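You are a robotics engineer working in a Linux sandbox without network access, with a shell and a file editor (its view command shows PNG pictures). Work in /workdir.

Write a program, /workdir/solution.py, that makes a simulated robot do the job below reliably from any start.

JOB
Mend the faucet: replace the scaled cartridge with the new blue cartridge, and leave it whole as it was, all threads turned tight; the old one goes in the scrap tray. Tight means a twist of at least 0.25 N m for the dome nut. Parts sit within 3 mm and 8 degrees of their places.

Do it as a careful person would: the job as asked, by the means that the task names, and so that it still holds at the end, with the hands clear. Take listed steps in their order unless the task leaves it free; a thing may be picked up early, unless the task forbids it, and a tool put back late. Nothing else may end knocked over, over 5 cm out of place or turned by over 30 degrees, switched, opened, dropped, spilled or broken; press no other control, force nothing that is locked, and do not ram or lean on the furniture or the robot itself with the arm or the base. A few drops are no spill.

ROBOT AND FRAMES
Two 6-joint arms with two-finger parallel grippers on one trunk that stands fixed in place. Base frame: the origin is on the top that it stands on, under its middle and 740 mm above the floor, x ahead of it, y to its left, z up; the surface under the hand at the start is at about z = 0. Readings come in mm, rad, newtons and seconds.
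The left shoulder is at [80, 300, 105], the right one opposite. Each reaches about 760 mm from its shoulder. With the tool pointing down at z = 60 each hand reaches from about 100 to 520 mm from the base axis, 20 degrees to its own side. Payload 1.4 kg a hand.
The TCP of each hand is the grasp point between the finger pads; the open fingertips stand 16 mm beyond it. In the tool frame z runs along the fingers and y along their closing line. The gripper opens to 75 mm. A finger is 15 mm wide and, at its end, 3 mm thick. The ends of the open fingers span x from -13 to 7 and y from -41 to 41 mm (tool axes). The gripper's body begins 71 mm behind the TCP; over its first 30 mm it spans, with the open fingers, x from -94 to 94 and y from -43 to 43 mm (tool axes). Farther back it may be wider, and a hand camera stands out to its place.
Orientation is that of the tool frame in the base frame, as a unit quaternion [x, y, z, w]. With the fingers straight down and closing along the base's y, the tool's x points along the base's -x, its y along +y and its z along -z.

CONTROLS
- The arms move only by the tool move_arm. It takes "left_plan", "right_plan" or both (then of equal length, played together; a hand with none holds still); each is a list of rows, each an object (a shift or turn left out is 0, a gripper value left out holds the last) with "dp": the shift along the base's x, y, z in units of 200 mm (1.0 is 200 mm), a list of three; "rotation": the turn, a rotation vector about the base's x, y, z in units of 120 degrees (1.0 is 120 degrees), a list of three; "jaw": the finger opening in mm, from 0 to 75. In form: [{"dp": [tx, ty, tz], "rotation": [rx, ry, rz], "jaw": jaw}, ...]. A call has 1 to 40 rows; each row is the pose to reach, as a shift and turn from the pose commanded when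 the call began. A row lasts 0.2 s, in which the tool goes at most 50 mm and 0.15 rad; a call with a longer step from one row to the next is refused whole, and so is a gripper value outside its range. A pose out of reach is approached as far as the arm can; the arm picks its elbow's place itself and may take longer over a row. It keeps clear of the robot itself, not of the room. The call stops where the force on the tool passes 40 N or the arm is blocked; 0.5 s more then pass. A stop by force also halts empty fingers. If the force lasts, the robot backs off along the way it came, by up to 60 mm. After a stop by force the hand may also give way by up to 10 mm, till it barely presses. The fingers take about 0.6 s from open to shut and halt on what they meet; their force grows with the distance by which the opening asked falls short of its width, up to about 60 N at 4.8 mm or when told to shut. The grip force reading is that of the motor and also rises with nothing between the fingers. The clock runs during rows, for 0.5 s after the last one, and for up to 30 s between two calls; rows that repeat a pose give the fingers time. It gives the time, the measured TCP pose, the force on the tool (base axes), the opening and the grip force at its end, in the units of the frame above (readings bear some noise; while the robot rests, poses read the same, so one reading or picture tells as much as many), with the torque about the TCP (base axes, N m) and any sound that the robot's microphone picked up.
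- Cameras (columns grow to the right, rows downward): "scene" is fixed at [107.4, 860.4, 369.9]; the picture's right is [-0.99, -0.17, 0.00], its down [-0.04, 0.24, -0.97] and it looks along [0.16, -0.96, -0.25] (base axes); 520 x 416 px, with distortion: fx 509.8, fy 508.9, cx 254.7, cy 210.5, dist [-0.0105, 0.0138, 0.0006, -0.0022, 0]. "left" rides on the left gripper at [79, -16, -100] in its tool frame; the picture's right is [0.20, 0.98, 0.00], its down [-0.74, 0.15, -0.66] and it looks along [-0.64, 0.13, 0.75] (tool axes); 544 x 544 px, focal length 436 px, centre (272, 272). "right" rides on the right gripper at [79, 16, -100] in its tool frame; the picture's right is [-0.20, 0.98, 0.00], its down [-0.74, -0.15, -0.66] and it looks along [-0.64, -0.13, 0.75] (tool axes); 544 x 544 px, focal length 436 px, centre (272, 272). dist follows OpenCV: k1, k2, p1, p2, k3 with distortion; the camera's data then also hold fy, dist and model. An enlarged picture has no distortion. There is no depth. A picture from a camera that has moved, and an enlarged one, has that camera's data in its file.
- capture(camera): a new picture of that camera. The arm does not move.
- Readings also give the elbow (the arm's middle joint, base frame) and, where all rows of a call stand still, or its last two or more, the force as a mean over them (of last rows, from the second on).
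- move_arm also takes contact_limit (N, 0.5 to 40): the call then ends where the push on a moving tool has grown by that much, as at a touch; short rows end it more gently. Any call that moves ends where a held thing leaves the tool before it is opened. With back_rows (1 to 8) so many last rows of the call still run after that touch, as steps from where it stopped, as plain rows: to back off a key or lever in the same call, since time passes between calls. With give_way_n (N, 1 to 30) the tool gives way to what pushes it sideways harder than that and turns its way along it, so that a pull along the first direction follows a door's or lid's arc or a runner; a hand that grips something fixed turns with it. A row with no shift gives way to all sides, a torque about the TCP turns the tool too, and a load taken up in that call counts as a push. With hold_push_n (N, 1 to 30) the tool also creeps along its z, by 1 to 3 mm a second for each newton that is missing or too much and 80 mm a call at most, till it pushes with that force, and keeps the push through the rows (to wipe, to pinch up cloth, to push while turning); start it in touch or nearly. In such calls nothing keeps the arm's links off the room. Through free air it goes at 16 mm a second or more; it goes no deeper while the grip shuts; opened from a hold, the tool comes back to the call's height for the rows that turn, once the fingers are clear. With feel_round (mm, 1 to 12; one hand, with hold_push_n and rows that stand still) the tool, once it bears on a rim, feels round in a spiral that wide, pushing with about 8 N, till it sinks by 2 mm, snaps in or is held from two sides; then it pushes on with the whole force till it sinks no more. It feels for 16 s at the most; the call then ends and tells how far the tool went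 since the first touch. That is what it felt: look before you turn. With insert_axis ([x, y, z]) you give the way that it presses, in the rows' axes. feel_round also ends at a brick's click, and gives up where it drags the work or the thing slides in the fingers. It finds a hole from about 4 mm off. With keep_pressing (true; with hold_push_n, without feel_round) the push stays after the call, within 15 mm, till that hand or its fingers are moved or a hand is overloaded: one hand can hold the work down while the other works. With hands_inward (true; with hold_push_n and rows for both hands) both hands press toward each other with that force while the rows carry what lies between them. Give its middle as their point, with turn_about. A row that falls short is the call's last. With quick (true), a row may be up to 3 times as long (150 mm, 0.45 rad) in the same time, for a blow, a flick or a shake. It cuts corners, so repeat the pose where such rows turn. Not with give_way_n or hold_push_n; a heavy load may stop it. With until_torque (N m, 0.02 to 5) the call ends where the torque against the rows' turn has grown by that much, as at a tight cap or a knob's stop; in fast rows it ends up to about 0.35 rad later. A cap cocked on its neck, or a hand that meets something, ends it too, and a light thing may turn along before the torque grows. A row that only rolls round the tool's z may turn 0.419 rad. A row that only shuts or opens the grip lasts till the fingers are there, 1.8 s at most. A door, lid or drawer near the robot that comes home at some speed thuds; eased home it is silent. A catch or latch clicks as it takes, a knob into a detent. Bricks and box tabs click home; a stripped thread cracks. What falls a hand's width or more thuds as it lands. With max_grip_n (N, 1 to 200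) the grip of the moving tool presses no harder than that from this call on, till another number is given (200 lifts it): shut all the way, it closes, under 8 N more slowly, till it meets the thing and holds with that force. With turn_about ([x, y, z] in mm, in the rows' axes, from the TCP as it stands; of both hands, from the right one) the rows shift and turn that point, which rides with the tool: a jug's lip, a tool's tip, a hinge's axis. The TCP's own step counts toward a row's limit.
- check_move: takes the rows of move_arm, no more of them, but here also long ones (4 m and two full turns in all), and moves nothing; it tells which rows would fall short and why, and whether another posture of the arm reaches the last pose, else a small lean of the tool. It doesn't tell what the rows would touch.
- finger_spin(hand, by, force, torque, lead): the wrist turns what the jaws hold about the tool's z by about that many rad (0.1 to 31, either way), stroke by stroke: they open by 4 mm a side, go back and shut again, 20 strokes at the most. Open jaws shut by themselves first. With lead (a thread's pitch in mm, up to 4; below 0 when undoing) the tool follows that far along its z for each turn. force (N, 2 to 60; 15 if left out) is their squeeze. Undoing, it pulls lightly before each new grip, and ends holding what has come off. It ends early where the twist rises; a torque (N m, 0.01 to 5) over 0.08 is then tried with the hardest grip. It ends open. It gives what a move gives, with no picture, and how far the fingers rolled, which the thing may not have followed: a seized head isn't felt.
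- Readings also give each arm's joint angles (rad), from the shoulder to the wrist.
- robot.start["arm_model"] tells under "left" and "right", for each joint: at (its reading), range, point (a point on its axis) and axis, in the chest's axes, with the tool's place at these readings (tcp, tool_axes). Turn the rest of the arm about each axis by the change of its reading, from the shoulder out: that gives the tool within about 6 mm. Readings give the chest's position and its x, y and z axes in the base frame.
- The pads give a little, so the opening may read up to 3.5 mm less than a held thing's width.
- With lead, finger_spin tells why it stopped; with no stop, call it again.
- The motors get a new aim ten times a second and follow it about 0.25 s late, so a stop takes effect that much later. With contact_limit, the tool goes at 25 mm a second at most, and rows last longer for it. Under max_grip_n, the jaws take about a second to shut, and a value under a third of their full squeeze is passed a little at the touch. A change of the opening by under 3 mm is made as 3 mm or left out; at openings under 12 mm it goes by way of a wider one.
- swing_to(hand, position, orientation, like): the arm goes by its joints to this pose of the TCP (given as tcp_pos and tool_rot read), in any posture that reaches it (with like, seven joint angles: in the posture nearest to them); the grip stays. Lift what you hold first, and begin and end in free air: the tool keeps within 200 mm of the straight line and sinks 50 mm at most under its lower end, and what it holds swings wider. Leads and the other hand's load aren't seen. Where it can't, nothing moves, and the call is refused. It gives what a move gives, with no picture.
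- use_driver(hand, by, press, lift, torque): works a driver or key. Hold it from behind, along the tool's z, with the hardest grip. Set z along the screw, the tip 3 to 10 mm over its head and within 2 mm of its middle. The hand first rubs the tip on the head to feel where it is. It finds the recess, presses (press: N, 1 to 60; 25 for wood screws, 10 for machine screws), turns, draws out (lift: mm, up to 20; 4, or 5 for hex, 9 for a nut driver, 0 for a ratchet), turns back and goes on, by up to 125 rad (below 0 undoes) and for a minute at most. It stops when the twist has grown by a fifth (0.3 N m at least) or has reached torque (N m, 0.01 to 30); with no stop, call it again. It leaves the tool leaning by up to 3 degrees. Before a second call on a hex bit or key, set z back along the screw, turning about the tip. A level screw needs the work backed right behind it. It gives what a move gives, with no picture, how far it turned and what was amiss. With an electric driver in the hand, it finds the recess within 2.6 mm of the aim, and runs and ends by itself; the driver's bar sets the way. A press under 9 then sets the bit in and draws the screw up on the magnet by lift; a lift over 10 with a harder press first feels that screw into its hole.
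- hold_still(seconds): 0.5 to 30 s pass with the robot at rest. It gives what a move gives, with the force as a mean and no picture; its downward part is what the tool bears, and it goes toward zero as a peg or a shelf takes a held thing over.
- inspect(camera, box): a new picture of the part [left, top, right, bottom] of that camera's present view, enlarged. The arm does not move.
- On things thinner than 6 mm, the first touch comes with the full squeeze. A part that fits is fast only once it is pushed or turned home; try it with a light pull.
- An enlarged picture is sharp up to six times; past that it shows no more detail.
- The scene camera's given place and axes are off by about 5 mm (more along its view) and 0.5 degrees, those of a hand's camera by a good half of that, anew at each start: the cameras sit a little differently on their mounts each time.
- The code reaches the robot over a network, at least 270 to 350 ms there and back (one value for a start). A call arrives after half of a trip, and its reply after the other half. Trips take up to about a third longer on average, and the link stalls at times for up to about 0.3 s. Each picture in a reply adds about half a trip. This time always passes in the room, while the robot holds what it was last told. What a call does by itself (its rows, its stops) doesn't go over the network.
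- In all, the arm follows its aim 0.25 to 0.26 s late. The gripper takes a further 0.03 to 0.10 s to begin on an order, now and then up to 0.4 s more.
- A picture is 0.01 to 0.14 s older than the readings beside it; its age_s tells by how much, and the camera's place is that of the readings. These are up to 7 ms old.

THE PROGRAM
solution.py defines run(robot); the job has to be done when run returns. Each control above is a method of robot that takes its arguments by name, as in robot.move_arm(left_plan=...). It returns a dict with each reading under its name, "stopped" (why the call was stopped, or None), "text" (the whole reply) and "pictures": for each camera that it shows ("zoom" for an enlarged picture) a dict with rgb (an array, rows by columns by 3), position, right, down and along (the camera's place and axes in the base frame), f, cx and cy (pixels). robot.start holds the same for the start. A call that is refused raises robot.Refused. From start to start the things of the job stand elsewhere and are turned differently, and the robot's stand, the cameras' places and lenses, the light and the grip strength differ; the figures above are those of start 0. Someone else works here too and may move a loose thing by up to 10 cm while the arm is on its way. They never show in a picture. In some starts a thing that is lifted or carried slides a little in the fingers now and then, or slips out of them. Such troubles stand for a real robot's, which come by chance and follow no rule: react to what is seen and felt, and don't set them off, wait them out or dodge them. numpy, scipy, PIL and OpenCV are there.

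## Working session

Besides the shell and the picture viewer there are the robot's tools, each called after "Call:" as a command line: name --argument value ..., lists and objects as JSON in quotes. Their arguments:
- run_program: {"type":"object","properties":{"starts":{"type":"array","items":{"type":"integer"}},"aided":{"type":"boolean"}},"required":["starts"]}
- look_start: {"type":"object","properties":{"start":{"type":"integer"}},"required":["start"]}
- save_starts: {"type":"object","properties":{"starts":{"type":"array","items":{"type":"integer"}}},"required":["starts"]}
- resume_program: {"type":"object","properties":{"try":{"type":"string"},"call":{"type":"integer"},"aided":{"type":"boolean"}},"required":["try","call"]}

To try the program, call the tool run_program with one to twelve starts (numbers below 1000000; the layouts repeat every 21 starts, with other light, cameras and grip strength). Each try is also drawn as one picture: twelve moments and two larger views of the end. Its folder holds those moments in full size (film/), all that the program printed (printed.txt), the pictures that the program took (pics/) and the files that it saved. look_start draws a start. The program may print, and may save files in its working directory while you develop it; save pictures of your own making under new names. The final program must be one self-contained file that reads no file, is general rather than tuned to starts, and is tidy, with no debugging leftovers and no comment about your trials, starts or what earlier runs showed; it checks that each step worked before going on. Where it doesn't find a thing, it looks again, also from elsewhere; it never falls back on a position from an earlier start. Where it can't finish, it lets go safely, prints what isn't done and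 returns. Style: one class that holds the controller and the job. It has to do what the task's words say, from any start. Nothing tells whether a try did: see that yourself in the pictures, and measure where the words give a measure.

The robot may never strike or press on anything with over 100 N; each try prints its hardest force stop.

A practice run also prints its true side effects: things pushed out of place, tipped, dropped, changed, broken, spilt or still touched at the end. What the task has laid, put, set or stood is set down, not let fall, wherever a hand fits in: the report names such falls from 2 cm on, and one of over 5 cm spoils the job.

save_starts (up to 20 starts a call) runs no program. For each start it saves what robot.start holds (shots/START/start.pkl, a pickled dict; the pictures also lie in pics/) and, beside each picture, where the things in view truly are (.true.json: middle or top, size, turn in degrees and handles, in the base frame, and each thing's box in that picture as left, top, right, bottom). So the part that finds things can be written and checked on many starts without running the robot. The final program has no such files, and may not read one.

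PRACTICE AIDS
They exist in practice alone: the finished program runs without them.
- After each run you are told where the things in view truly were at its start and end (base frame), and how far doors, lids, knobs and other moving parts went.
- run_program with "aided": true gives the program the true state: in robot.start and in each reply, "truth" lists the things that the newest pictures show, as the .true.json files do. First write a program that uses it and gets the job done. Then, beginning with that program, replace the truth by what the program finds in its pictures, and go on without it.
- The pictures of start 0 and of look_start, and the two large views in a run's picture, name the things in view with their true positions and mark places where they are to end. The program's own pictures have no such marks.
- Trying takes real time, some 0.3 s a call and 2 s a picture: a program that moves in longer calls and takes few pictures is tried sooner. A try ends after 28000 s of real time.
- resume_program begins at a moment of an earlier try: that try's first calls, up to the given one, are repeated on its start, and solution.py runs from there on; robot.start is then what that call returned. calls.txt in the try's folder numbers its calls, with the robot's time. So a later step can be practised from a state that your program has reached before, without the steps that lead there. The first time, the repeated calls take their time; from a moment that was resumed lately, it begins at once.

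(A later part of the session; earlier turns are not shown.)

```bash
cd /workdir && cat src/c_core.py
```

```text
# ---------------------------------------------------------------- the robot

JOINTS = [0, 1, 3, 4, 5, 6]
DRAG = np.array([7, 13, 16, 14, 15, 15]) / 1000        # rad that friction keeps a joint behind its aim
GIVE = np.array([12, 12, 12, 30, 50, 50]) / 1e6        # rad that a joint yields to 1 N mm
# Expected size of what a calibration finds: joint offsets, the base's and the camera's pose, backlash.
DOUBT = np.r_[0.03, 0.04, 0.04, 0.08, 0.04, 0.04, 30, 30, 12, 0.012, 0.012, 0.01, [0.7] * 3, [0.004] * 3, [0.002] * 6]
# Balls (x, y, z, radius) that cover one shut finger, and the rest of the hand.
FINGER_BALLS = np.array([[0, 2, 11, 5], [-3, 4, -2, 8], [-20, 3, -5, 5], [-35, 3, -20, 5], [-50, 3, -36, 6],
                         [0, 10, -25, 10], [0, 15, -50, 14], [-40, 10, -55, 20]], float)
HAND_BALLS = np.array([[x, y, -85, 24] for x in (-70, -40, -5) for y in (-55, 0, 55)]
                      + [[35, 0, -110, 14], [79, 0, -105, 26], [-44, 0, -130, 42], [-44, 0, -175, 45]], float)
NUT_GRIP = pointing((0, 0, 22)) @ pose((2, 0, 0))
NUT_HOLD = grip_across(NUT_GRIP, 48.5)
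STROKE = 92                                            # degrees that the wrist rolls to each side of its middle
TIGHT = 0.75                                           # N m on the nut, the wrist's own friction included
# Where to try a part that misses its seat: along the camera's line of sight, where it judges worst, and across it.
PECKS = sorted(((1.7 * (i + k % 2 / 2), 1.5 * k) for i in range(-3, 4) for k in range(-2, 3)),
               key=lambda p: np.hypot(p[0], 1.6 * p[1]))[:21]
TURNS = sorted(range(-150, 181, 30), key=abs)
CELL = 10
GRID = np.stack(np.meshgrid(np.arange(-200, 800, CELL), np.arange(-700, 700, CELL), [0], indexing='ij'), -1)[:, :, 0]


class FaucetRepair:
    """The arms' controller and the job."""

    def __init__(self, robot):
        self.robot, self.reply = robot, robot.start
        self.arms = [self.make_arm(hand) for hand in ('left', 'right')]
        self.arm, self.helper = self.arms
        self.faucet, self.anchored, self.heard = None, False, ''
        self.paper = np.zeros(GRID.shape[:2], bool)
        self.clear = np.zeros(GRID.shape[:2], bool)
        self.heap = np.zeros(GRID.shape[:2])
        self.make_parts()

    # ------------------------------------------------------------ kinematics

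    def make_arm(self, hand):
        start = self.robot.start
        model, chest = start['arm_model'][hand], np.array(start['chest position'])
        axes = np.array(model['axis'])[JOINTS]
        zero = np.array(model['at'])[JOINTS]
        return SimpleNamespace(
            hand=hand, side=1 if hand == 'left' else -1, zero=zero, aim=zero.copy(),
            limits=np.array(model['range'])[JOINTS] + (0.04, -0.04),
            points=np.array(model['point'])[JOINTS] + chest, axes=axes / np.linalg.norm(axes, axis=1)[:, None],
            home=pose(model['tcp'] + chest, Rotation.from_matrix(np.array(model['tool_axes']).T).as_matrix()),
            mount=fit_mount(start['pictures'][hand], hand, start[hand + '_grip_width']),
            errors=np.zeros(len(DOUBT)), sights=[], sag=np.zeros(6), way=np.zeros(6), load=None)

    def read(self, arm, name):
        return np.array(self.reply[f'{arm.hand}_{name}'])

    def joints(self, arm):
        return self.read(arm, 'joint angles')[JOINTS]

    def chain(self, arm, q):
        """The tool's pose as the robot reckons it, its Jacobian, and the joints' places."""
        R, shift, points, axes = np.eye(3), np.zeros(3), np.empty((6, 3)), np.empty((6, 3))
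        for i in range(6):
            points[i], axes[i] = R @ arm.points[i] + shift, R @ arm.axes[i]
            R = R @ cv2.Rodrigues(arm.axes[i] * (q[i] - arm.zero[i]))[0]
            shift = points[i] - R @ arm.points[i]
        T = pose(shift, R) @ arm.home
        return T, np.vstack([np.cross(axes, T[:3, 3] - points).T, axes.T]), points

    def stand(self, arm, errors):
        return pose(arm.points[0]) @ twist(errors[6:12]) @ pose(-arm.points[0])

    def true_pose(self, arm, q, way=0, errors=None):
        errors = arm.errors if errors is None else errors
        return self.stand(arm, errors) @ self.chain(arm, q + errors[:6] + errors[18:] * way)[0]

    def tool(self, arm):
        return self.true_pose(arm, self.joints(arm), arm.way)

    def eye(self, arm, errors=None):
        """The camera's pose in the tool's frame."""
        return twist((arm.errors if errors is None else errors)[12:18]) @ arm.mount

    def foot(self, arm):
        return (arm.points[0] + arm.errors[6:9]) * (1, 1, 0)

    def bearing(self, arm, T):
        return heading(T[:3, 3] - self.foot(arm))

    def solve(self, arm, T, q):
        scale = np.array([1, 1, 1, 200, 200, 200])
        for _ in range(25):
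            now, J, _ = self.chain(arm, q)
            miss, J = gap(T, now) * scale, J * scale[:, None]
            if np.abs(miss).max() < 0.02:
                return q
            step = np.linalg.solve(J.T @ J + 4 * np.eye(6), J.T @ miss)
            q = q + step / max(1, 2 * np.abs(step).max())
        return None

    def reach(self, arm, T, margin=0.03):
        """Joint readings at which the tool truly is at T, or None where it cannot get."""
        bearing = self.bearing(arm, T @ pose((-44, 0, -186)))
        roll = wrap(heading(leaned(T, heading(T[:3, 2]), tilt(T) - 180)[:3, 1]) - 90 - bearing)
        if abs(roll) > 135:
            return None
        q = np.array([np.radians(bearing) * arm.axes[0, 2], 0.2, 1.5, 1.2, 1.57, np.radians(roll) * arm.axes[5, 2]])
        q = self.solve(arm, inv(self.stand(arm, arm.errors)) @ T, q)
        if q is None:
            return None
        q = q - arm.errors[:6]
        return q if min((q - arm.limits[:, 0]).min(), (arm.limits[:, 1] - q).min()) >= margin else None

    def reach_leaning(self, arm, T, most=45, margin=0.03):
        """As reach, with the tool leaned outward as far as the wrist's limit demands."""
        for angle in np.arange(0, most + 1, 3):
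            q = self.reach(arm, leaned(T, self.bearing(arm, T), angle), margin)
            if q is not None:
                return q
        return None

    # ------------------------------------------------------------ keeping clear

    def scene(self, *without):
        """Poses and shapes of the things that are known and not in a hand."""
        loads = [arm.load for arm in self.arms]
        things = [(p.pose, p.shape) for p in self.parts
                  if p.pose is not None and not any(p is x for x in (*without, *loads))]
        return things if self.faucet is None else [(self.faucet, BODY)] + things

    def fixtures(self):
        return POLE + [(pose(arm.points[0] * (1, 1, 0)), ARM_FOOT) for arm in self.arms]

    def skeleton(self, arm, q):
        """Points along an arm: its foot and upper arm, then its forearm and wrist; and the tool's pose."""
        T, _, joints = self.chain(arm, q + arm.errors[:6])
        stand = self.stand(arm, arm.errors)
        _, shoulder, elbow, wrist, hand, _ = apply(stand, joints)
        upper = np.vstack([np.linspace(self.foot(arm), shoulder, 3), np.linspace(shoulder, elbow, 9)])
        return upper, np.vstack([np.linspace(elbow, wrist, 5), hand]), stand @ T

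    def clearance(self, arm, q, jaw=None, contact=None):
        """How near the arm and its load come to the robot, the table and what stands on it.

        In planning for contact with a part, neither that part nor the load nor the other arm counts,
        and the fingers may come down to the table.
        """
        upper, fore, T = self.skeleton(arm, q)
        finger = FINGER_BALLS + (0, (self.read(arm, 'grip_width') if jaw is None else jaw) / 2, 0, 0)
        balls = [finger, finger * (1, -1, 1, 1), HAND_BALLS]
        if arm.load is not None and contact is None:
            balls.append(np.c_[apply(arm.load.held, arm.load.balls[:, :3]), arm.load.balls[:, 3]])
        balls = np.vstack(balls)
        radii, X = np.r_[balls[:, 3], [42] * len(fore)], np.vstack([apply(T, balls[:, :3]), fore])
        other = self.arms[arm is self.arms[0]]
        *links, hand = self.skeleton(other, self.joints(other))
        links = np.vstack([*links, apply(hand, HAND_BALLS[:, :3])])[:None if contact is None else 3]
        body = min((cdist(X, links).min(1) - radii).min(), (cdist(X[:len(balls)], upper).min(1) - balls[:, 3]).min())
        room = np.min([distance(S, apply(inv(P), X)) for P, S in self.scene(contact) + POLE], axis=0)
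        heap = map_coordinates(self.heap, (X[:, :2] - GRID[0, 0, :2]).T / CELL, order=1)
        height = X[:, 2] + (contact is not None) * np.where(np.arange(len(X)) < 2 * len(finger), 7, 2)
        room = np.minimum(room, np.where(heap > 0, 0.6 * (X[:, 2] - heap), height))
        return min((room - radii).min(), 3 * (body - 47))

    def aloft(self, arm, q, height, pull_in=0):
        T = self.true_pose(arm, q)
        inward = spin('z', self.bearing(arm, T))[:3, 0] * pull_in
        return self.reach_leaning(arm, pose(-inward) @ up(max(0, height - T[2, 3])) @ T, margin=0)

    def route(self, arm, goal):
        """Joint waypoints to the goal that keep clear, as low and direct as may be."""
        start = self.joints(arm)
        wanted, best = min(25, self.clearance(arm, start) - 1, self.clearance(arm, goal) - 1), None
        for height, pull_in in ((0, 0), (130, 0), (190, 0), (225, 0), (260, 0), (260, 80), (310, 0)):
            via = [self.aloft(arm, q, height, pull_in) if height else None for q in (start, goal)]
            stops = [q for q in via if q is not None] + [goal]
            room = min(self.clearance(arm, q) for a, b in zip([start] + stops, stops)
                       for q in np.linspace(a, b, int(np.abs(b - a).max() / 0.07) + 2))
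            if best is None or room > best[0] + 1:
                best = room, stops
            if room >= wanted:
                break
        if best[0] < min(wanted, 3) - 3:
            raise RuntimeError('there is no free way for the arm')
        return best[1]

    # ------------------------------------------------------------ moving

    def call(self, control, **arguments):
        reply = getattr(self.robot, control)(**arguments)
        if 'left_tcp_pos' in reply:
            self.reply = reply
        return reply

    def send(self, arm, aims, jaw=None, **options):
        """Play joint aims as rows short enough for the robot; tells why it stopped, if it did."""
        before, fine, last = self.joints(arm), [], arm.aim
        for aim in np.clip(aims, *arm.limits.T):
            step = self.chain(arm, (last + aim) / 2)[1] @ (aim - last)
            count = int(max(np.linalg.norm(step[:3]) / 36, np.linalg.norm(step[3:]) / 0.125)) + 1
            fine += list(np.linspace(last, aim, count + 1)[1:])
            last = aim
        self.heard = ''
        for i in range(0, len(fine), 40):
            origin = self.chain(arm, arm.aim)[0]
            steps = [gap(self.chain(arm, q)[0], origin) for q in fine[i:i + 40]]
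            rows = [dict(dp=list(g[:3] / 200), rotation=list(np.degrees(g[3:]) / 120)) for g in steps]
            if jaw is not None:
                rows[0]['jaw'] = float(jaw)
            reply = self.call('move_arm', **{arm.hand + '_plan': rows}, **options)
            self.heard += ' '.join(line for line in reply['text'].splitlines() if line.startswith('heard'))
            arm.aim = self.joints(arm) if reply['stopped'] else fine[i:i + 40][-1]
            if reply['stopped']:
                break
        moved = self.joints(arm) - before
        arm.way = np.where(np.abs(moved) > 0.004, np.sign(moved), arm.way)
        if arm.load is not None and not self.holds(arm, arm.load.grip):
            part, arm.load = arm.load, None
            part.pose, part.lost = self.tool(arm) @ part.held, True
            raise LookupError(f'the {part.name} slipped out of the fingers')
        return reply['stopped']

    def holds(self, arm, grip):
        return -4 < self.read(arm, 'grip_width') - grip.width < 5 and self.read(arm, 'grasp_force') > 5

    def lead(self, arm, q, way, force):
        """The aim at which joints that come this way rest at q while the tool exerts this force."""
        weight = (0, 0, 0 if arm.load is None else arm.load.weight)
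        return q + arm.sag + DRAG * way + GIVE * (np.add(force, weight) @ self.chain(arm, q)[1][:3])

    def steer(self, arm, path, free=True, push=0, shove=(0, 0, 0), **options):
        """Follow a list of joint readings, allowing for friction; in free air, learn how the arm sags.

        In contact, the tool pushes down with so many N, and shoves sideways with that force.
        """
        steps = np.diff([self.joints(arm), *path], axis=0)
        ways = np.clip(steps * len(path) / 0.01, -1, 1)
        aims = [self.lead(arm, q, way, np.add(shove, (0, 0, -push))) for q, way in zip(path, ways)]
        stopped = self.send(arm, aims + aims[-1:], **options)
        if not stopped:
            arm.way = np.where(np.abs(ways[-1]) == 1, ways[-1], arm.way)
            if free:
                arm.sag += 0.4 * np.clip(path[-1] - self.joints(arm), -0.015, 0.015) * (np.abs(ways[-1]) == 1)
        return stopped

    def follow(self, arm, poses, **options):
        path = [self.reach_leaning(arm, T, 30, -0.01) for T in poses]
        if any(q is None for q in path):
            raise RuntimeError('a pose is out of reach')
        return self.steer(arm, path, **options)

    def line(self, arm, T, step=10, **options):
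        start = self.tool(arm)
        g = gap(T, start)
        count = int(max(np.linalg.norm(g[:3]) / step, np.linalg.norm(g[3:]) / 0.1)) + 1
        return self.follow(arm, [between(start, T, (i + 1) / count) for i in range(count)], **options)

    def travel(self, arm, goal, **options):
        for _ in range(2):
            stops = self.route(arm, goal)
            path = [q for a, b in zip([self.joints(arm)] + stops, stops)
                    for q in np.linspace(a, b, int(np.abs(b - a).max() / 0.1) + 2)[1:]]
            stopped = self.steer(arm, path, **options)
            if not stopped:
                return
        raise RuntimeError(f'the arm was stopped on its way: {stopped}')

    def move(self, arm, T, **options):
        goal = self.reach_leaning(arm, T)
        if goal is None:
            raise RuntimeError('a pose is out of reach')
        self.travel(arm, goal, **options)

    def come_down(self, arm, T):
        """Reach T from a little higher up, always the same way, so that friction and backlash act alike."""
        goal = self.reach_leaning(arm, T, 30, -0.01)
        if goal is None:
            raise RuntimeError('a pose is out of reach')
        down = np.linalg.solve(self.chain(arm, goal)[1], [0, 0, -1, 0, 0, 0])
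        run_up = 4 * down + 0.012 * np.where(down < 0, -1, 1)
        self.steer(arm, [goal - run_up], free=False)
        self.steer(arm, [goal - run_up * share for share in (0.6, 0.3, 0)])

    def settle(self, arm, T, tolerance, point=(0, 0, 0)):
        """Come down to T again and again, till friction leaves this point of the tool right over its place."""
        for attempt in range(7):
            miss = apply(T, point) - apply(self.tool(arm), point)
            if np.linalg.norm(miss / (tolerance, tolerance, max(tolerance, 2.5))) < 1 + attempt / 8:
                return
            self.come_down(arm, T)

    def grip(self, arm, jaw):
        self.send(arm, [arm.aim] * 2, jaw=jaw)

    def swing(self, arm, q):
        """Go to these joint readings in free air; after this the commanded pose is known."""
        T = self.chain(arm, q)[0]
        self.call('swing_to', hand=arm.hand, position=T[:3, 3].tolist(), like=np.insert(q, 2, 0).tolist(),
                  orientation=Rotation.from_matrix(T[:3, :3]).as_quat().tolist())
        arm.aim = q

    def wake(self, arm):
        self.swing(arm, self.reach(arm, pointing(self.foot(arm) + (240, 0, 240), 0, 27)))
        self.grip(arm, 0)

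    def park(self, arm, bearing=65):
        shoulder = pose(self.foot(arm)) @ spin('z', bearing * arm.side)
        self.move(arm, shoulder @ pointing((240, 0, 240), 0, 24))

    # ------------------------------------------------------------ looking and calibrating

    def look(self, arm):
        picture = self.call('capture', camera=arm.hand)['pictures'][arm.hand]
        axes = Rotation.from_matrix(np.array([picture[k] for k in ('right', 'down', 'along')]).T).as_matrix()
        view = make_view(picture)
        view.free = past_fingers(view, arm.mount, self.read(arm, 'grip_width'))
        view.arm, view.way = arm, arm.way.copy()
        view.q = self.solve(arm, pose(picture['position'], axes) @ inv(MOUNT[arm.hand]), self.joints(arm))
        return self.update(view)

    def update(self, view):
        view.camera = self.true_pose(view.arm, view.q, view.way) @ self.eye(view.arm)
        return view

    def viewpoints(self, arm, target, span):
        """Postures that show the target from so far away, the steepest and handiest first."""
        ray = apply(self.eye(arm), np.array([0, -0.3, 1]) * span / 1.044)
        now, options = self.joints(arm), []
        lowest = 190 if self.faucet is None else 105 if arm.load is None else 150
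        for lean in (0, 12, 24, 36):
            for yaw in range(-180, 180, 20):
                T = upright = pointing(target, yaw)
                for _ in range(3):
                    T = leaned(upright, self.bearing(arm, T @ pose((-44, 0, -186))), lean) @ pose(-ray)
                if lowest < T[2, 3] < 165 + 5 * lean and np.linalg.norm((T[:3, 3] - self.foot(arm))[:2]) > 130:
                    q = self.reach(arm, T)
                    if q is not None and self.clearance(arm, q) > 25:
                        steepness = ((T @ self.eye(arm))[2, 3] - target[2]) / span
                        effort = lean / 40 + abs(q[5] - now[5]) / 6 + abs(q[0] - now[0]) / 3
                        options.append((effort - 6 * steepness, len(options), q))
        return [q for *_, q in sorted(options)]

    def look_at(self, arm, target, span, choice=0):
        """A view of the target from about that far, or None; another choice gives it from another side."""
        for factor in (1, 0.8, 0.62, 0.48, 1.25):
            options = self.viewpoints(arm, target, span * factor)
            if options:
                self.travel(arm, options[choice * len(options) // 3])
                return self.look(arm)
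        return None

    def faucet_shape(self):
        """The faucet's body with the parts that sit on it, in the faucet's frame."""
        return BODY + [s._replace(centre=s.centre + (0, 0, p.seat)) for p in self.parts if p.seated for s in p.shape]

    def in_hand(self, view):
        load = view.arm.load
        return [] if load is None else [(view.camera @ inv(self.eye(view.arm)) @ load.held, load.shape)]

    def sight(self, view, doubt=3, guess=None):
        """Measure the camera's pose against the faucet, and calibrate the arm by it."""
        found = fit(view, self.faucet_shape(), self.faucet if guess is None else guess,
                    [doubt] * 3 + [doubt / 150] * 3, self.in_hand(view), REACHES if doubt > 3 else REACHES[2:])
        if found.count < (60 if doubt > 3 else 40) or found.share < 0.42:
            return False
        if self.faucet is None:
            self.faucet = levelled(found.pose)
        spread = np.linalg.inv(found.information + 1e-6 * np.eye(6))
        view.arm.sights.append((view.q, view.way, inv(view.camera) @ found.pose, spread))
        self.calibrate(view.arm, view.q)
        self.update(view)
        return True

    def calibrate(self, arm, near):
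        """Fit the arm's errors to its sights, those from postures like this one counting most.

        In its first posture the tool is about where it is read. Until one arm is calibrated, the faucet's
        own place is fitted too.
        """
        weights, slack = [], np.array([40, 40, 0, 0, 0, 0.15]) * (not self.anchored)
        for q, _, _, spread in arm.sights:
            floor = np.array([0.3] * 3 + [0.002] * 3) * (1 + 7 * min(np.abs(q - near).max(), 1))
            weights.append(np.linalg.cholesky(np.linalg.inv(spread + np.diag(floor ** 2))).T)

        def misses(x):
            errors, faucet = x[6:] * DOUBT, self.faucet @ twist(x[:6] * slack)
            eye = self.eye(arm, errors)
            at_home = (self.true_pose(arm, arm.zero, 0, errors) - arm.home)[:3, 3] / 5
            return np.concatenate([x, at_home] + [W @ untwist(inv(self.true_pose(arm, q, way, errors) @ eye @ T) @ faucet)
                                                  for (q, way, T, _), W in zip(arm.sights, weights)])
        x = least_squares(misses, np.r_[np.zeros(6), arm.errors / DOUBT], max_nfev=5).x
        arm.errors, self.faucet = x[6:] * DOUBT, self.faucet @ twist(x[:6] * slack)
        for part in self.parts:
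            if part.seated:
                part.pose = self.faucet @ up(part.seat)

    def sight_afresh(self, view):
        """As sight, for an arm that is not yet calibrated: the faucet is searched for in the picture."""
        guesses = [T @ up(-self.lever.seat) for T in guess_by_dots(view, self.lever.seat) if self.lever.seated]
        if self.faucet is not None:
            guesses += [pose((x, y, 0)) @ self.faucet for x in range(-36, 37, 12) for y in range(-36, 37, 12)]
        shape = self.faucet_shape()
        guesses.sort(key=lambda T: -compare(view, shape, T).gain)
        return any(self.sight(view, 15, T) for T in guesses[:3])

    def enlist(self, arm):
        """Clear the other arm away, and calibrate this one if that has not been done."""
        for other in self.arms:
            if other is not arm and other.side * self.bearing(other, self.tool(other)) < 50:
                self.park(other)
        for attempt, roll in enumerate((1.7, -1.7, -0.7, 0.8) * 2):
            if len(arm.sights) >= 5:
                return
            options = self.viewpoints(arm, apply(self.faucet, (-20, 0, 110)), 270 if attempt % 4 < 2 else 235)
            if options:
                self.travel(arm, min(options, key=lambda q: abs(q[5] - roll)))
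                view = self.look(arm)
                if len(arm.sights) < 2 or not self.sight(view, 8):
                    self.sight_afresh(view)
        if len(arm.sights) < 4:
            raise RuntimeError(f'the {arm.hand} camera does not make out the faucet')
```

```bash
cd /workdir && sed -n 1,345p src/d_job.py
```

```text
    # ------------------------------------------------------------ finding the things

    def make_parts(self):
        def part(name, shape, tones, areas, rests, grips=(), balls=(), weight=0, seat=None):
            return SimpleNamespace(name=name, shape=shape, tones=tones, areas=areas, rests=rests, grips=grips,
                                   balls=np.array(balls, float), weight=weight, seat=seat, seated=False, lost=False,
                                   pose=None, held=None, grip=None)

        def movable(name, shape, tones, areas, core, turns, tools, width, balls, weight, seat):
            rests = resting(shape, core, turns)
            grips = [[grip_across(T, width) for T in tools]] + grips_when_fallen(shape[0], core, rests)
            return part(name, shape, tones, areas, rests, grips, balls, weight, seat)
        chrome = (-1.0, -0.25)
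        hub = [pointing((-14, 0, 24), yaw, pitch) for yaw in (0, 180) for pitch in (20, 28, 5)]
        hub += [pointing((0, 0, 24), yaw, 5) @ spin('x', lean) for yaw in (0, 180) for lean in (12, -12)]
        blade = [(x, y, 12, 13) for x in (-12, 12) for y in (-12, 12)]
        blade += [(x, y, 22, 8) for x in (-35, -58, -82) for y in (-9, 9)]
        self.lever = movable('lever', LEVER, chrome, (500, 5500), (-4, 0, 13), [spin('x', a) for a in (180, 90, -90)],
                             hub, 44, blade, 2.0, 125)
        rim = [spin('z', yaw) @ NUT_GRIP @ spin('y', pitch) for pitch in (0, 25) for yaw in (0, 45, -45, 90, -90, 135, -135, 180)]
        self.nut = movable('dome nut', NUT, chrome, (250, 2500), (0, 0, 13), [spin('x', 180)],
                           rim, 48.5, [(x, y, 13, 14) for x in (-9, 9) for y in (-9, 9)], 1.2, 95)
        stem = [spin('z', yaw) @ pointing((-3, 0, 66.5), 0, pitch)
                for pitch in (18, 26, 34, 4) for yaw in (0, -90, 90, 180)]
        self.old, self.new = (movable(name, shape, tones, (500, 3000), (0, 0, 25), [],
                                      stem, 8.5, [(0, 0, 17, 20), (0, 0, 30, 19), (0, 0, 55, 10)], 0.8, 78)
                              for name, shape, tones in (('old cartridge', cartridge_shape(SCALE, SCALE), (-1.7, -0.7)),
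                                                         ('new cartridge', cartridge_shape(WHITE, BLUE), (0.35, 9))))
        self.tray = part('scrap tray', TRAY, (-9, -1.5), (2500, 25000), [pose()])
        self.lever.seated = self.nut.seated = self.old.seated = True
        self.nut.undone = 0
        self.parts = [self.lever, self.nut, self.old, self.new, self.tray]

    def rest_of(self, part, P):
        """Which of its ways to rest a part at P is nearest to."""
        return int(np.argmax([rest[2, :3] @ P[2, :3] for rest in part.rests]))

    def on_faucet(self, P):
        return P[2, 3] > 60 and np.linalg.norm((P - self.faucet)[:2, 3]) < 40

    def guesses(self, part, view, others):
        """Poses worth trying; only a part that was lost sight of may lie other than upright."""
        turns = [spin('z', yaw) for yaw in range(0, 180 if part is self.tray else 360, 15)]
        poses = [turn @ rest for rest in part.rests[:None if part.lost else 1]
                 for turn in turns[:1 if part is self.nut and abs(rest[2, 2]) > 0.5 else None]]
        guesses = list(guess_by_patch(view, part, poses, others))
        if part is self.lever:
            guesses += guess_by_dots(view, 0)
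        if part.lost:
            guesses += [self.faucet @ up(part.seat + rise) @ turn for rise in (3, 11, 19, 29) for turn in turns]
        return guesses

    def refine(self, part, view, T, others):
        """Fit a part that rests near the pose T, and judge the result."""
        spread = [12, 12, 4, 0.06, 0.06, 0.3] if part.lost else [12, 12, 2, 0.01, 0.01, 0.3]
        found = fit(view, part.shape, T, spread, others, about=inv(part.rests[self.rest_of(part, T)]))
        found.match = compare(view, part.shape, found.pose, others)
        found.sound = found.count > 40 and found.share > 0.55 and found.match.mismatch < 0.2 and found.match.gain > 0
        return found

    def spot(self, part, view):
        """Find a thing in a view; tells whether it is there."""
        others = self.fixtures() + self.scene(part) + self.in_hand(view)
        guesses = [(compare(view, part.shape, T, others).gain, T) for T in self.guesses(part, view, others)]
        guesses = [T for gain, T in sorted(guesses, key=lambda g: -g[0])[:5] if gain > 0]
        fits = [self.refine(part, view, T, others) for T in guesses + ([] if part.pose is None else [part.pose])]
        best = max((f for f in fits if f.sound), key=lambda f: f.match.gain * f.share, default=None)
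        if best is not None and part is self.new and self.rest_of(part, best.pose) == 0:
            T = turned_to_key(view, best.pose)
            best = None if T is None else self.refine(part, view, T, others)
        if best is None or not best.sound or best.match.in_view < 0.5:
            return False
        part.pose = T = best.pose
        if part is self.nut and abs(T[2, 2]) > 0.5:
            part.pose = T @ spin('z', (self.bearing(self.arm, T) - heading(T[:3, 0])) * np.sign(T[2, 2]))
        return True

    def ground(self, view, z=0):
        """Pixels of the map's cells at this level, and which of them no known thing hides."""
        X = apply(inv(view.camera), GRID + (0, 0, z))
        u = project(view, X)
        shown = lookup(view, view.tone, u)[1] & (X[..., 2] > 0) & (np.linalg.norm(X, axis=2) < 700)
        shown[shown] = depict(view, self.scene() + self.in_hand(view) + POLE, u[shown])[0] > X[shown][:, 2]
        return u, shown

    def chart(self, view):
        """Note where this view shows bare table, and where the leaflet, which leans back like a heap."""
        u, shown = self.ground(view)
        tone, light = lookup(view, view.tone, u)[0], lookup(view, view.rgb[..., 0], u)[0]
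        bare = shown & (np.abs(tone) < 0.17)
        if bare.any():
            self.clear |= bare
            self.paper |= shown & (tone < -0.25) & (light > 1.6 * np.median(light[bare]))
        sheet = cv2.morphologyEx((self.paper & ~self.clear).astype(np.uint8), cv2.MORPH_CLOSE, np.ones((5, 5)))
        sheet = cv2.morphologyEx(sheet, cv2.MORPH_OPEN, np.ones((9, 9)))
        self.heap = np.minimum(1.4 * CELL * cv2.distanceTransform(sheet, cv2.DIST_L2, 5), 270)
        return shown, bare

    def sweep(self, arm, centre, radius):
        """Views that cover the table round a centre, nearest first, each taken when it is asked for."""
        away = np.linalg.norm(GRID[..., :2] - centre[:2], axis=2)
        in_reach = np.linalg.norm(GRID - self.foot(arm), axis=2) < 620
        todo = (away < radius) & (GRID[..., 0] > -60) & in_reach
        for T, solids in self.fixtures() + [(self.faucet, BODY)]:
            todo &= distance(solids, apply(inv(T), GRID.reshape(-1, 3))).reshape(todo.shape) > 15
        for _ in range(10):
            todo &= self.heap == 0
            worth = cv2.erode(todo.astype(np.uint8), np.ones((3, 3))) > 0
            if not worth.any():
                break
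            density = cv2.blur(worth.astype(np.float32), (19, 19))
            target = GRID[np.unravel_index(np.argmax(worth * (density - away / 400 + 2)), todo.shape)]
            todo &= np.linalg.norm(GRID - target, axis=2) > 50
            view = self.look_at(arm, target, 380)
            if view is not None:
                self.chart(view)
                shown = self.ground(view)[1] & self.ground(view, 60)[1]
                todo &= cv2.erode(shown.astype(np.uint8), np.ones((5, 5))) == 0
                yield view

    def search(self, part):
        """Views of where a thing was last seen, then of the table round about, with one arm and the other."""
        last = part.pose[:3, 3] * (1, 1, 0) + (0, 0, 90 if self.on_faucet(part.pose) else 25)
        far = np.linalg.norm(last - self.foot(self.arm)) > 520
        loaded = [arm for arm in self.arms if arm.load is not None]
        for radius, spans in ((200, (270, 330)), (420, ())):
            for arm in loaded or ((self.helper, self.arm) if far else (self.arm, self.helper)):
                self.enlist(arm)
                for choice, span in enumerate(spans):
                    yield from filter(None, [self.look_at(arm, last, span, choice)])
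                    part.lost = part is not self.tray
                yield from self.sweep(arm, last, radius)

    def locate(self, part):
        """Find a loose thing; unless it is where it was, a second look from close by has to bear that out."""
        before = part.pose
        for view in self.search(part):
            if self.spot(part, view):
                if not part.lost and np.linalg.norm((part.pose - before)[:3, 3]) < 30:
                    return
                view = self.look_at(view.arm, apply(part.pose, corners(part.shape).mean(0)), 240, 1)
                if view is None or self.spot(part, view):
                    return
        raise RuntimeError(f'the {part.name} is not to be found')

    def survey(self):
        """Find the faucet, calibrate the nearer arm on it, and find the other things and the free table."""
        for arm in self.arms:
            self.wake(arm)
        for arm, x, y in [(arm, x, y) for x, y in ((270, 60), (270, 200), (160, 0), (400, 0)) for arm in self.arms]:
            view = self.look_at(arm, (x, y * arm.side, 100), 300)
            if view is not None and self.sight_afresh(view):
                break
        else:
            raise RuntimeError('the faucet is not to be seen')
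        if self.faucet[1, 3] < -20:
            self.arm, self.helper = self.helper, self.arm
        self.enlist(self.arm)
        self.anchored = True
        self.helper.sights.clear()

        def all_found(view):
            return all([part.pose is not None or self.spot(part, view) for part in (self.new, self.tray)])
        for view in self.sweep(self.arm, self.faucet[:3, 3], 230):
            all_found(view)
        for radius in (400, 600):
            for arm in (self.arm, self.helper):
                if self.new.pose is None or self.tray.pose is None:
                    self.enlist(arm)
                    any(map(all_found, self.sweep(arm, self.faucet[:3, 3], radius)))
        for part in (self.new, self.tray):
            if part.pose is None:
                raise RuntimeError(f'the {part.name} is not to be found')

    # ------------------------------------------------------------ handling

    def workable(self, arm, part, P, grip, rise=20):
        """Whether the arm can hold the part at P with this grip, and raise it straight by so much."""
        q = self.reach(arm, P @ grip.pose, 0.06)
        return (q is not None and self.reach(arm, up(rise) @ P @ grip.pose, 0.04) is not None
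                and self.reach_leaning(arm, P @ grip.pose @ up(-70)) is not None
                and self.clearance(arm, q, grip.opening, contact=part) > 6)

    def holds_at(self, part, P, arms, grips=slice(None)):
        """The arms and grips with which the part can be taken from P, the best first."""
        return ((arm, grip) for arm in arms for grip in part.grips[self.rest_of(part, P)][grips]
                if self.workable(arm, part, P, grip, 42 if self.on_faucet(P) else 20))

    def choose_grip(self, part, P, goals, arms):
        """An arm and a grip that serve both at P and at one of the poses and rises of goals(arm), or None."""
        for arm, grip in self.holds_at(part, P, arms):
            if any(self.rest_of(part, goal) == self.rest_of(part, P) and self.workable(arm, part, goal, grip, rise)
                   for goal, rise in goals(arm)):
                return arm, grip
        return None

    def room_for(self, arm, part, grip, rest=0, suits=lambda P: True, taker=None):
        """A pose to set the part down at, on bare table near the faucet and away from other things, or None."""
        taker = taker or arm
        room = CELL * cv2.distanceTransform((self.clear & (self.heap == 0)).astype(np.uint8), cv2.DIST_L2, 5)
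        for T, solids in self.scene(part) + self.fixtures():
            room = np.minimum(room, distance(solids, apply(inv(T), GRID.reshape(-1, 3) + (0, 0, 5))).reshape(room.shape))
        strain = sum((np.linalg.norm(GRID - self.foot(a), axis=2) - 280) ** 2 for a in (arm, taker))
        score = np.minimum(room, 150) - 0.2 * np.linalg.norm(GRID - self.faucet[:3, 3], axis=2) - strain / 700
        balls = apply(part.rests[rest], part.balls[:, :3])
        middle = pose(-balls.mean(0) * (1, 1, 0))
        extent = 25 + np.linalg.norm(apply(middle, balls)[:, :2], axis=1).max()
        score[room < extent] = -np.inf
        for _ in range(25):
            cell = np.unravel_index(score.argmax(), score.shape)
            if score[cell] == -np.inf:
                break
            away = np.linalg.norm(GRID - GRID[cell], axis=2)
            score[away < 35] = -np.inf
            handy = pose(GRID[cell]) @ spin('z', self.bearing(taker, pose(GRID[cell])))
            places = [handy @ spin('z', yaw) @ middle @ part.rests[rest] for yaw in TURNS]
            P = next((P for P in places if self.workable(arm, part, P, grip, 25) and suits(P)), None)
            if P is not None and (arm.load is not None or self.is_bare(arm, GRID[cell], away < extent, part)):
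                return P
        return None

    def is_bare(self, arm, point, cells, part):
        """Look whether these cells of the map are bare table, but for the part itself."""
        self.enlist(arm)
        view = self.look_at(arm, point, 300)
        if view is None:
            return False
        cells = cells & (distance(part.shape, apply(inv(part.pose), GRID.reshape(-1, 3))).reshape(cells.shape) > 25)
        shown, bare = (x[cells] for x in self.chart(view))
        return shown.sum() >= 0.7 * len(shown) and bare.sum() >= 0.95 * shown.sum()

    def place_for(self, arm, part, grip):
        place = self.room_for(arm, part, grip)
        if place is None:
            raise RuntimeError(f'there is no room to set the {part.name} down')
        return place

    def gauge(self, view):
        """Measure how the part lies in the fingers, in whose plane it may have slid or turned; tells if it could."""
        part, tool, others = view.arm.load, view.camera @ inv(self.eye(view.arm)), self.scene()
        if part is self.nut:
            return True

        def attempt(held):
            return fit(view, part.shape, tool @ held, [2.5, 1, 2.5, 0.006, 0.025, 0.012], others, REACHES[1:], inv(held))
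        found = attempt(part.held)
        if found.share < 0.7:
            slides = [pose((x, 0, z)) @ spin('y', angle) @ part.held
                      for x in (-5, 0, 5) for z in (-3, 3, 9) for angle in range(-36, 37, 9)]
            slides.sort(key=lambda held: -compare(view, part.shape, tool @ held, others).gain)
            found = max([found, *map(attempt, slides[:5])], key=lambda f: f.count * f.share * (1.3 if f is found else 1))
        if found.count < 30 or found.share < 0.4:
            return False
        part.held = inv(tool) @ found.pose
        return True

    def seize(self, arm, part, grip):
        """Shut the fingers, which centres the part between them, and note how it is held."""
        self.grip(arm, 0)
        if not self.holds(arm, grip):
            raise LookupError(f'the fingers did not get hold of the {part.name}')
        slid = untwist(inv(self.tool(arm)) @ part.pose @ grip.pose) * (1, 0, 1, 0, 1, 0)
        arm.load, part.grip, part.held = part, grip, twist(slid) @ inv(grip.pose)
        part.seated = part.lost = False

    def carried(self, arm):
        return self.tool(arm) @ arm.load.held

    def carry(self, arm, P, **options):
        """Move the held part along a straight line to the pose P."""
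        return self.line(arm, P @ inv(arm.load.held), **options)

    def release(self, arm):
        part, arm.load = arm.load, None
        part.pose = self.faucet @ up(part.seat) if part.seated else self.tool(arm) @ part.held
        self.steer(arm, [self.joints(arm)], free=False)
        self.grip(arm, part.grip.opening)

    def withdraw(self, arm, height=70, **options):
        self.line(arm, up(height) @ self.tool(arm), step=15, **options)

    def still_there(self, part, arm):
        """Look again at a thing that the hand is close to; tells whether it is about where it was."""
        view, before = self.look(arm), part.pose
        found = self.refine(part, view, before, self.scene(part) + self.in_hand(view))
        if found.sound:
            part.pose = found.pose
        fair = found.sound or found.match.mismatch < 0.1 and found.match.gain > 0
        return fair and np.linalg.norm((found.pose - before)[:3, 3]) < 18

    def pick_up(self, arm, part, grip):
        """Take a loose part, watching on the way down that it is still where it was."""
        self.enlist(arm)
        self.move(arm, part.pose @ grip.pose @ up(-85), jaw=grip.opening)
        for height in (40, 0):
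            if not self.still_there(part, arm):
                raise LookupError(f'the {part.name} is not where it was')
            self.line(arm, part.pose @ grip.pose @ up(-height), step=8)
        self.settle(arm, part.pose @ grip.pose, 1.8)
        self.seize(arm, part, grip)
        self.gauge(self.look(arm))
        self.withdraw(arm, 70)

    def relay(self, part, serves, taker):
        """Set a loose part down anew: a quarter turn nearer to upright, or else where the next step can be made."""
        def suits(P):
            return serves(P) or self.rest_of(part, P) and any(self.holds_at(part, P, [taker], TURNING))
        rest, arms = self.rest_of(part, part.pose), (self.arm, self.helper)
        for goal, grips in [(next_rest(rest), TURNING)] * (rest > 0) + [(rest, slice(None))]:
            for arm, grip in self.holds_at(part, part.pose, arms, grips):
                place = self.room_for(arm, part, grip, goal, suits, taker)
                if place is not None:
                    self.pick_up(arm, part, grip)
                    return self.set_down(arm, place)
        raise RuntimeError(f'the {part.name} lies where no hand can take it')

    def fetch(self, part, goals, arms):
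        """Pick a part up so that it can go to one of the goals, first turning or shifting it if need be."""
        for _ in range(7):
            self.locate(part)
            choice = self.choose_grip(part, part.pose, goals, arms)
            if choice is not None:
                self.pick_up(choice[0], part, choice[1])
                return choice[0]
            self.relay(part, lambda P: self.choose_grip(part, P, goals, arms), arms[0])
        raise RuntimeError(f'the {part.name} cannot be brought into a handy position')

    def set_down(self, arm, P):
        """Stand the held part at P: lower it till the table takes it, and let go."""
        part = arm.load
        self.move(arm, up(60) @ P @ inv(part.held))
        self.gauge(self.look(arm))
        self.carry(arm, up(14) @ P, step=12)
        self.settle(arm, up(14) @ P @ inv(part.held), 5)
        lag = self.carried(arm)[2, 3] - P[2, 3] - 14
        for depth in (-5, -10, -15, -20):
            self.carry(arm, up(depth) @ P, step=4, free=False)
            if self.carried(arm)[2, 3] - P[2, 3] - depth > np.clip(lag, -1, 2) + 3:
                break
        self.release(arm)
        index = self.rest_of(part, P)
        part.pose, part.lost = levelled(part.pose @ inv(part.rests[index])) @ part.rests[index], index > 0
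        self.line(arm, self.tool(arm) @ up(-40))
        self.withdraw(arm, 50)
```

```bash
cd /workdir && sed -n 345,680p src/d_job.py
```

```text
    def take_from_seat(self, arm, part, grip, height):
        """Pull the lever or the cartridge straight up and off the faucet."""
        self.enlist(arm)
        self.move(arm, part.pose @ grip.pose @ up(-55), jaw=grip.opening)
        self.sight(self.look(arm))
        self.line(arm, part.pose @ grip.pose, step=8)
        self.sight(self.look(arm))
        self.settle(arm, part.pose @ grip.pose, 1.5)
        self.seize(arm, part, grip)
        for pull in (0, 10, 20):
            self.carry(arm, up(height) @ part.pose, step=4, free=False, push=-pull)
            if self.carried(arm)[2, 3] > part.seat + height - 12:
                return self.withdraw(arm, 22)
        part.seated = True
        self.release(arm)
        raise LookupError(f'the {part.name} does not come off')

    def hover(self, arm, P):
        """Bring the held part to P over the faucet, and measure both afresh there."""
        self.carry(arm, P, step=6)
        self.come_down(arm, P @ inv(arm.load.held))
        view = self.look(arm)
        if not self.gauge(view) or np.linalg.norm(untwist(arm.load.held @ arm.load.grip.pose)[3:]) > 0.2:
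            raise LookupError(f'the {arm.load.name} has shifted in the fingers')
        self.sight(view)

    def enter(self, arm, seat, mouth, depth):
        """Lower the held part by some depth into a mouth that lies so high over its seat, trying round about.

        Returns the seat as the part has found it.
        """
        part, facing = arm.load, spin('z', heading(self.tool(arm)[:3, 0]))
        for count, (x, y) in enumerate(PECKS):
            if count % 7 == 0:
                self.hover(arm, up(mouth + 7) @ seat)
            over = pose(apply(facing, (x, y, mouth + 3.5))) @ seat
            self.come_down(arm, over @ inv(part.held))
            self.settle(arm, over @ inv(part.held), 0.7, part.held[:3, 3])
            self.carry(arm, up(-3.5 - depth) @ over, step=2.5, free=False)
            if self.carried(arm)[2, 3] < seat[2, 3] + mouth - 0.55 * depth:
                return pose(np.r_[self.carried(arm)[:2, 3], seat[2, 3]], seat[:3, :3])
            self.carry(arm, over, step=4, free=False)
        raise LookupError(f'the {part.name} does not go into its place')

    def comes_up(self, arm, T):
        """Try what the fingers hold at T with a light pull, and come back if it stays."""
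        self.line(arm, up(9) @ T, step=3, free=False)
        if self.tool(arm)[2, 3] > T[2, 3] + 4.5:
            return True
        self.line(arm, T, step=3, free=False)
        return False

    def is_home(self, part):
        """Look whether a part that was just fitted sits as low as it should, and faces the right way."""
        arm = self.arm
        for choice in range(-1, 3):
            view = self.look(arm) if choice < 0 else self.look_at(arm, apply(self.faucet, (-10, 0, 115)), 220, choice)
            if view is None or not self.sight(view):
                continue
            seat = self.faucet @ up(part.seat)
            found = max((fit(view, part.shape, up(rise) @ seat, [0.7, 0.7, 4, 0.01, 0.01, 0.15], self.scene(part),
                             REACHES[1:]) for rise in (0, 4, 8)), key=lambda f: f.count * f.share)
            T = turned_to_key(view, found.pose) if part is self.new else found.pose
            if found.count > 30 and found.share > 0.4 and T is not None:
                return T[2, 3] < part.seat + 3 and (part is self.nut or abs(heading((inv(seat) @ T)[:3, 0])) < 10)
        return False

    def let_sit(self, part):
        """Let go of a part in its seat, and make sure that it is home."""
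        part.seated = True
        self.release(self.arm)
        self.withdraw(self.arm, 55)
        if not self.is_home(part):
            part.seated, part.lost = False, True
            raise LookupError(f'the {part.name} does not sit right')

    # ------------------------------------------------------------ the nut's thread

    def nut_pose(self, rise, roll):
        """The nut so high over its seat, turned so that the wrist that holds it has about this roll."""
        return (pose(self.faucet[:3, 3] + (0, 0, self.nut.seat + rise))
                @ spin('z', self.bearing(self.arm, self.faucet) + roll))

    def roll(self):
        return wrap(heading((self.tool(self.arm) @ inv(NUT_GRIP))[:3, 0]) - self.bearing(self.arm, self.faucet))

    def stroke(self, rise, start, end, step=7, **options):
        """Turn the tool round the faucet's axis from one roll to another."""
        grip = NUT_GRIP if self.arm.load is None else inv(self.nut.held)
        rolls = np.linspace(start, end, int(abs(end - start) / step) + 2)[1:]
        return self.follow(self.arm, [self.nut_pose(rise, roll) @ grip for roll in rolls], free=False, **options)

    def reach_round_nut(self, rise):
        """Lower the open fingers round the nut, and sight the faucet from both ends of a stroke."""
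        arm = self.arm
        self.enlist(arm)
        self.move(arm, self.nut_pose(rise + 68, 0) @ NUT_GRIP, jaw=NUT_HOLD.opening)
        self.line(arm, self.nut_pose(rise + 28, 0) @ NUT_GRIP)
        self.sight(self.look(arm))
        self.line(arm, self.nut_pose(rise + 3, 0) @ NUT_GRIP, step=6)
        for start, end in ((0, STROKE), (STROKE, -STROKE)):
            self.stroke(rise + 3, start, end, step=12)
            self.sight(self.look(arm))

    def check_nut(self):
        away = np.linalg.norm((self.tool(self.arm) @ inv(NUT_GRIP) - self.faucet)[:2, 3])
        if away > 9 or not self.holds(self.arm, NUT_HOLD):
            raise LookupError('the fingers have no proper hold of the dome nut')

    def grip_nut(self, rise, roll):
        self.settle(self.arm, self.nut_pose(rise, roll) @ NUT_GRIP, 3)
        self.grip(self.arm, 0)
        self.check_nut()

    def unscrew(self):
        """Undo the nut stroke by stroke till it follows a light pull, and lift it off."""
        arm, nut = self.arm, self.nut
        self.reach_round_nut(nut.undone)
        for _ in range(12):
            self.grip_nut(nut.undone, -STROKE)
            self.stroke(nut.undone + 1, -STROKE, STROKE, until_torque=2 if nut.undone < 3 else 0.6)
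            nut.undone = min(nut.undone + 0.75, 4.5)
            self.check_nut()
            if nut.undone > 3.5 and self.comes_up(arm, self.tool(arm)):
                nut.pose = self.tool(arm) @ inv(NUT_GRIP)
                self.seize(arm, nut, NUT_HOLD)
                above = pose(self.faucet[:3, 3]) @ spin('z', heading(nut.pose[:3, 0]))
                self.carry(arm, up(nut.seat + 32) @ above, step=5)
                return self.carry(arm, up(nut.seat + 72) @ above)
            self.grip(arm, NUT_HOLD.opening)
            self.stroke(nut.undone + 1.5, self.roll(), -STROKE, step=12)
        raise RuntimeError('the dome nut does not come off')

    def hook_on(self, x):
        """Work the held nut over the collar: lower its near side past the edge, draw that in, and level it."""
        arm, seat = self.arm, self.nut_pose(0, STROKE) @ pose((x, 0, 0))
        bearing = self.bearing(arm, seat)
        outward, grip = spin('z', bearing)[:3, 0], inv(self.nut.held)

        def cocked(rise, shift, lean, roll):
            return leaned(pose(outward * shift) @ up(rise) @ seat @ spin('z', roll), bearing, lean) @ grip
        self.come_down(arm, cocked(18, -2.5, 9, -25))
        for start, end, shove in (((16, -3, 9, -25), (11, -3, 9, -25), -2), ((11, -2, 9, -25), (10, 1, 9, -12), 6),
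                                  ((10, 1, 9, -12), (6, 1, 0, 0), 6)):
            self.follow(arm, [cocked(*stage) for stage in np.linspace(start, end, 6)], free=False, push=6,
                        shove=shove * outward)
        self.follow(arm, [cocked(4, 0, 0, 0)] * 2, free=False, push=3)
        return self.carried(arm)[2, 3] < self.nut.seat + 7

    def start_thread(self):
        """Set the held nut on its thread and give it half a turn under a light push."""
        arm, nut = self.arm, self.nut
        nut.held = nut.held @ spin('z', heading(inv(nut.held)[:3, 1]) - 90)
        nut.grip = nut.grip._replace(pose=inv(nut.held))
        self.move(arm, self.nut_pose(72, STROKE) @ inv(nut.held))
        self.hover(arm, self.nut_pose(60, STROKE))
        self.carry(arm, self.nut_pose(32, STROKE), step=6)
        self.hover(arm, self.nut_pose(20, STROKE))
        if not any(self.hook_on(x) for x in (0, 2.5, -2.5)):
            raise LookupError('the dome nut does not go over the collar')
        self.stroke(4, STROKE, -STROKE, step=5, push=4, until_torque=0.5)
        nut.seated, nut.undone = True, 3.75
        self.release(arm)

    def pull_tight(self):
        """Roll the wrist on a little at a time till the twist is enough; tells whether it got so far."""
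        arm = self.arm
        for _ in range(12):
            self.send(arm, [arm.aim - np.radians(2.5) * arm.axes[5, 2] * np.eye(6)[5]])
            if abs(self.read(arm, 'ft_torque')[2]) > TIGHT:
                self.steer(arm, [self.joints(arm)], free=False)
                return True
        return False

    def tighten(self):
        """Run the nut down and pull it tight; one that jams early is cocked, and is not forced."""
        arm, nut = self.arm, self.nut
        for _ in range(11):
            self.stroke(nut.undone + 2, self.roll(), STROKE, step=12)
            self.grip_nut(nut.undone + 0.5, STROKE)
            nut.undone = max(nut.undone - 0.75, 0)
            stopped = self.stroke(nut.undone, STROKE, -STROKE, step=5, push=3, until_torque=0.45)
            if stopped and (nut.undone > 1.6 or self.pull_tight()):
                return nut.undone < 1.6
            self.check_nut()
            self.grip(arm, NUT_HOLD.opening)
        return False

    # ------------------------------------------------------------ the steps of the job

    def clear_faucet(self, part):
        """Take a part that has dropped back onto the faucet off it again."""
        if self.on_faucet(part.pose):
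            self.locate(part)
        if self.on_faucet(part.pose):
            self.relay(part, lambda P: True, self.arm)

    def remove_lever(self):
        arm, lever = self.arm, self.lever
        if lever.seated:
            place = self.place_for(arm, lever, lever.grips[0][0])
            self.take_from_seat(arm, lever, lever.grips[0][0], 34)
            self.set_down(arm, place)
        self.clear_faucet(lever)

    def remove_nut(self):
        if self.nut.seated:
            place = self.place_for(self.arm, self.nut, NUT_HOLD)
            self.unscrew()
            self.set_down(self.arm, place)
        self.clear_faucet(self.nut)

    def tray_places(self, arm, leans=(0, 12)):
        """Poses for the old cartridge in the tray: lying, or standing with its foot swung outward to reach farther."""
        middle = pose(self.tray.pose[:3, 3] * (1, 1, 0) + (0, 0, 4)) @ spin('z', self.bearing(arm, self.tray.pose))
        standing = [middle @ pose((-lean / 2, 0, 0.3 * lean)) @ spin('y', -lean) @ spin('z', yaw)
                    for lean in leans for yaw in TURNS]
        return [(P, 35) for P in standing + [middle @ spin('z', yaw) @ self.old.rests[1] for yaw in TURNS]]

    def in_tray(self):
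        x, y, z = apply(inv(self.tray.pose) @ self.old.pose, (0, 0, 25))
        return abs(x) < 55 and abs(y) < 40 and z < 40

    def scrap_old(self):
        old, arms = self.old, (self.arm, self.helper)
        self.locate(self.tray)
        if old.seated:
            arm, grip = self.choose_grip(old, old.pose, self.tray_places, arms) or (self.arm, old.grips[0][0])
            self.take_from_seat(arm, old, grip, 40)
        elif self.in_tray():
            return
        else:
            arm = self.fetch(old, self.tray_places, arms)
        for _ in range(4):
            grip, seen = old.grip._replace(pose=inv(old.held)), self.tray.pose
            place = next((P for P, rise in self.tray_places(arm, (0, 12, 22))
                          if self.rest_of(old, P) == self.rest_of(old, old.pose) and self.workable(arm, old, P, grip, rise)), None)
            if place is None:
                break
            self.move(arm, up(55) @ place @ grip.pose @ up(-35))
            if self.still_there(self.tray, arm):
                self.set_down(arm, pose((self.tray.pose - seen)[:3, 3] * (1, 1, 0)) @ place)
                old.lost = True
                self.locate(old)
                if self.in_tray():
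                    return
                break
            self.locate(self.tray)
        raise LookupError('the old cartridge did not get into the scrap tray')

    def insert_new(self):
        arm, new = self.arm, self.new
        seat = self.faucet @ up(new.seat)
        self.fetch(new, lambda arm: [(seat, 42)], [arm])
        self.move(arm, up(60) @ seat @ inv(new.held))
        self.hover(arm, up(58) @ seat)
        seat = self.enter(arm, seat, 29, 10)
        for yaw in (0, 4, -4, 8, -8, 0):
            self.carry(arm, seat @ spin('z', yaw), step=3, free=False, push=6)
            if self.carried(arm)[2, 3] < new.seat + 1.5:
                break
        self.carry(arm, seat, free=False, push=14)
        self.let_sit(new)

    def refit_nut(self):
        arm, nut = self.arm, self.nut
        if nut.seated:
            self.reach_round_nut(nut.undone)
        else:
            self.fetch(nut, lambda arm: [(self.nut_pose(0, roll), 25) for roll in (0, 120, 240)], [arm])
            self.start_thread()
        tight = self.tighten()
        self.grip(arm, NUT_HOLD.opening)
        self.withdraw(arm, 30)
        self.withdraw(arm, 45)
        if not (tight and self.is_home(nut)):
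            self.remove_nut()
            raise LookupError('the dome nut did not run down its thread')

    def refit_lever(self):
        arm, lever = self.arm, self.lever
        seat = self.faucet @ up(lever.seat)
        self.fetch(lever, lambda arm: [(seat, 32)], [arm])
        self.move(arm, up(50) @ seat @ inv(lever.held))
        self.hover(arm, up(48) @ seat)
        seat = self.enter(arm, seat, 19, 10)
        for push in (8, 18, 25, 32, 40):
            self.carry(arm, seat, step=3, free=False, push=push)
            if (self.heard or push == 40) and not self.comes_up(arm, seat @ inv(lever.held)):
                return self.let_sit(lever)
        raise LookupError('the lever does not click on')

    def recover(self):
        """After a slip or a miss: set down what is held, raise the hands, and look for what has dropped."""
        for arm in self.arms:
            part = arm.load
            if part is not None:
                if self.on_faucet(self.carried(arm)):
                    self.line(arm, up(150 - min(self.carried(arm)[2, 3], 130)) @ self.tool(arm), step=5)
                grip, rest = part.grip._replace(pose=inv(part.held)), self.rest_of(part, part.pose)
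                place = self.room_for(arm, part, grip, rest)
                if place is None:
                    raise RuntimeError(f'there is no room to set the {part.name} down')
                self.set_down(arm, place)
            elif self.tool(arm)[2, 3] < 200:
                self.grip(arm, 70)
                self.withdraw(arm, 70)
                self.swing(arm, self.joints(arm))
        for part in self.parts:
            if part.lost and not (part is self.old and self.in_tray()):
                self.locate(part)

    def persist(self, step):
        """Do a step; after a slip or a miss, put things in order and try it again."""
        trouble = None
        for _ in range(8):
            try:
                if trouble is not None:
                    self.recover()
                return step()
            except LookupError as error:
                trouble = error
        raise RuntimeError(trouble)

    def work(self):
        self.survey()
        for step in (self.remove_lever, self.remove_nut, self.scrap_old, self.insert_new, self.refit_nut, self.refit_lever):
            self.persist(step)
        self.park(self.arm)
```

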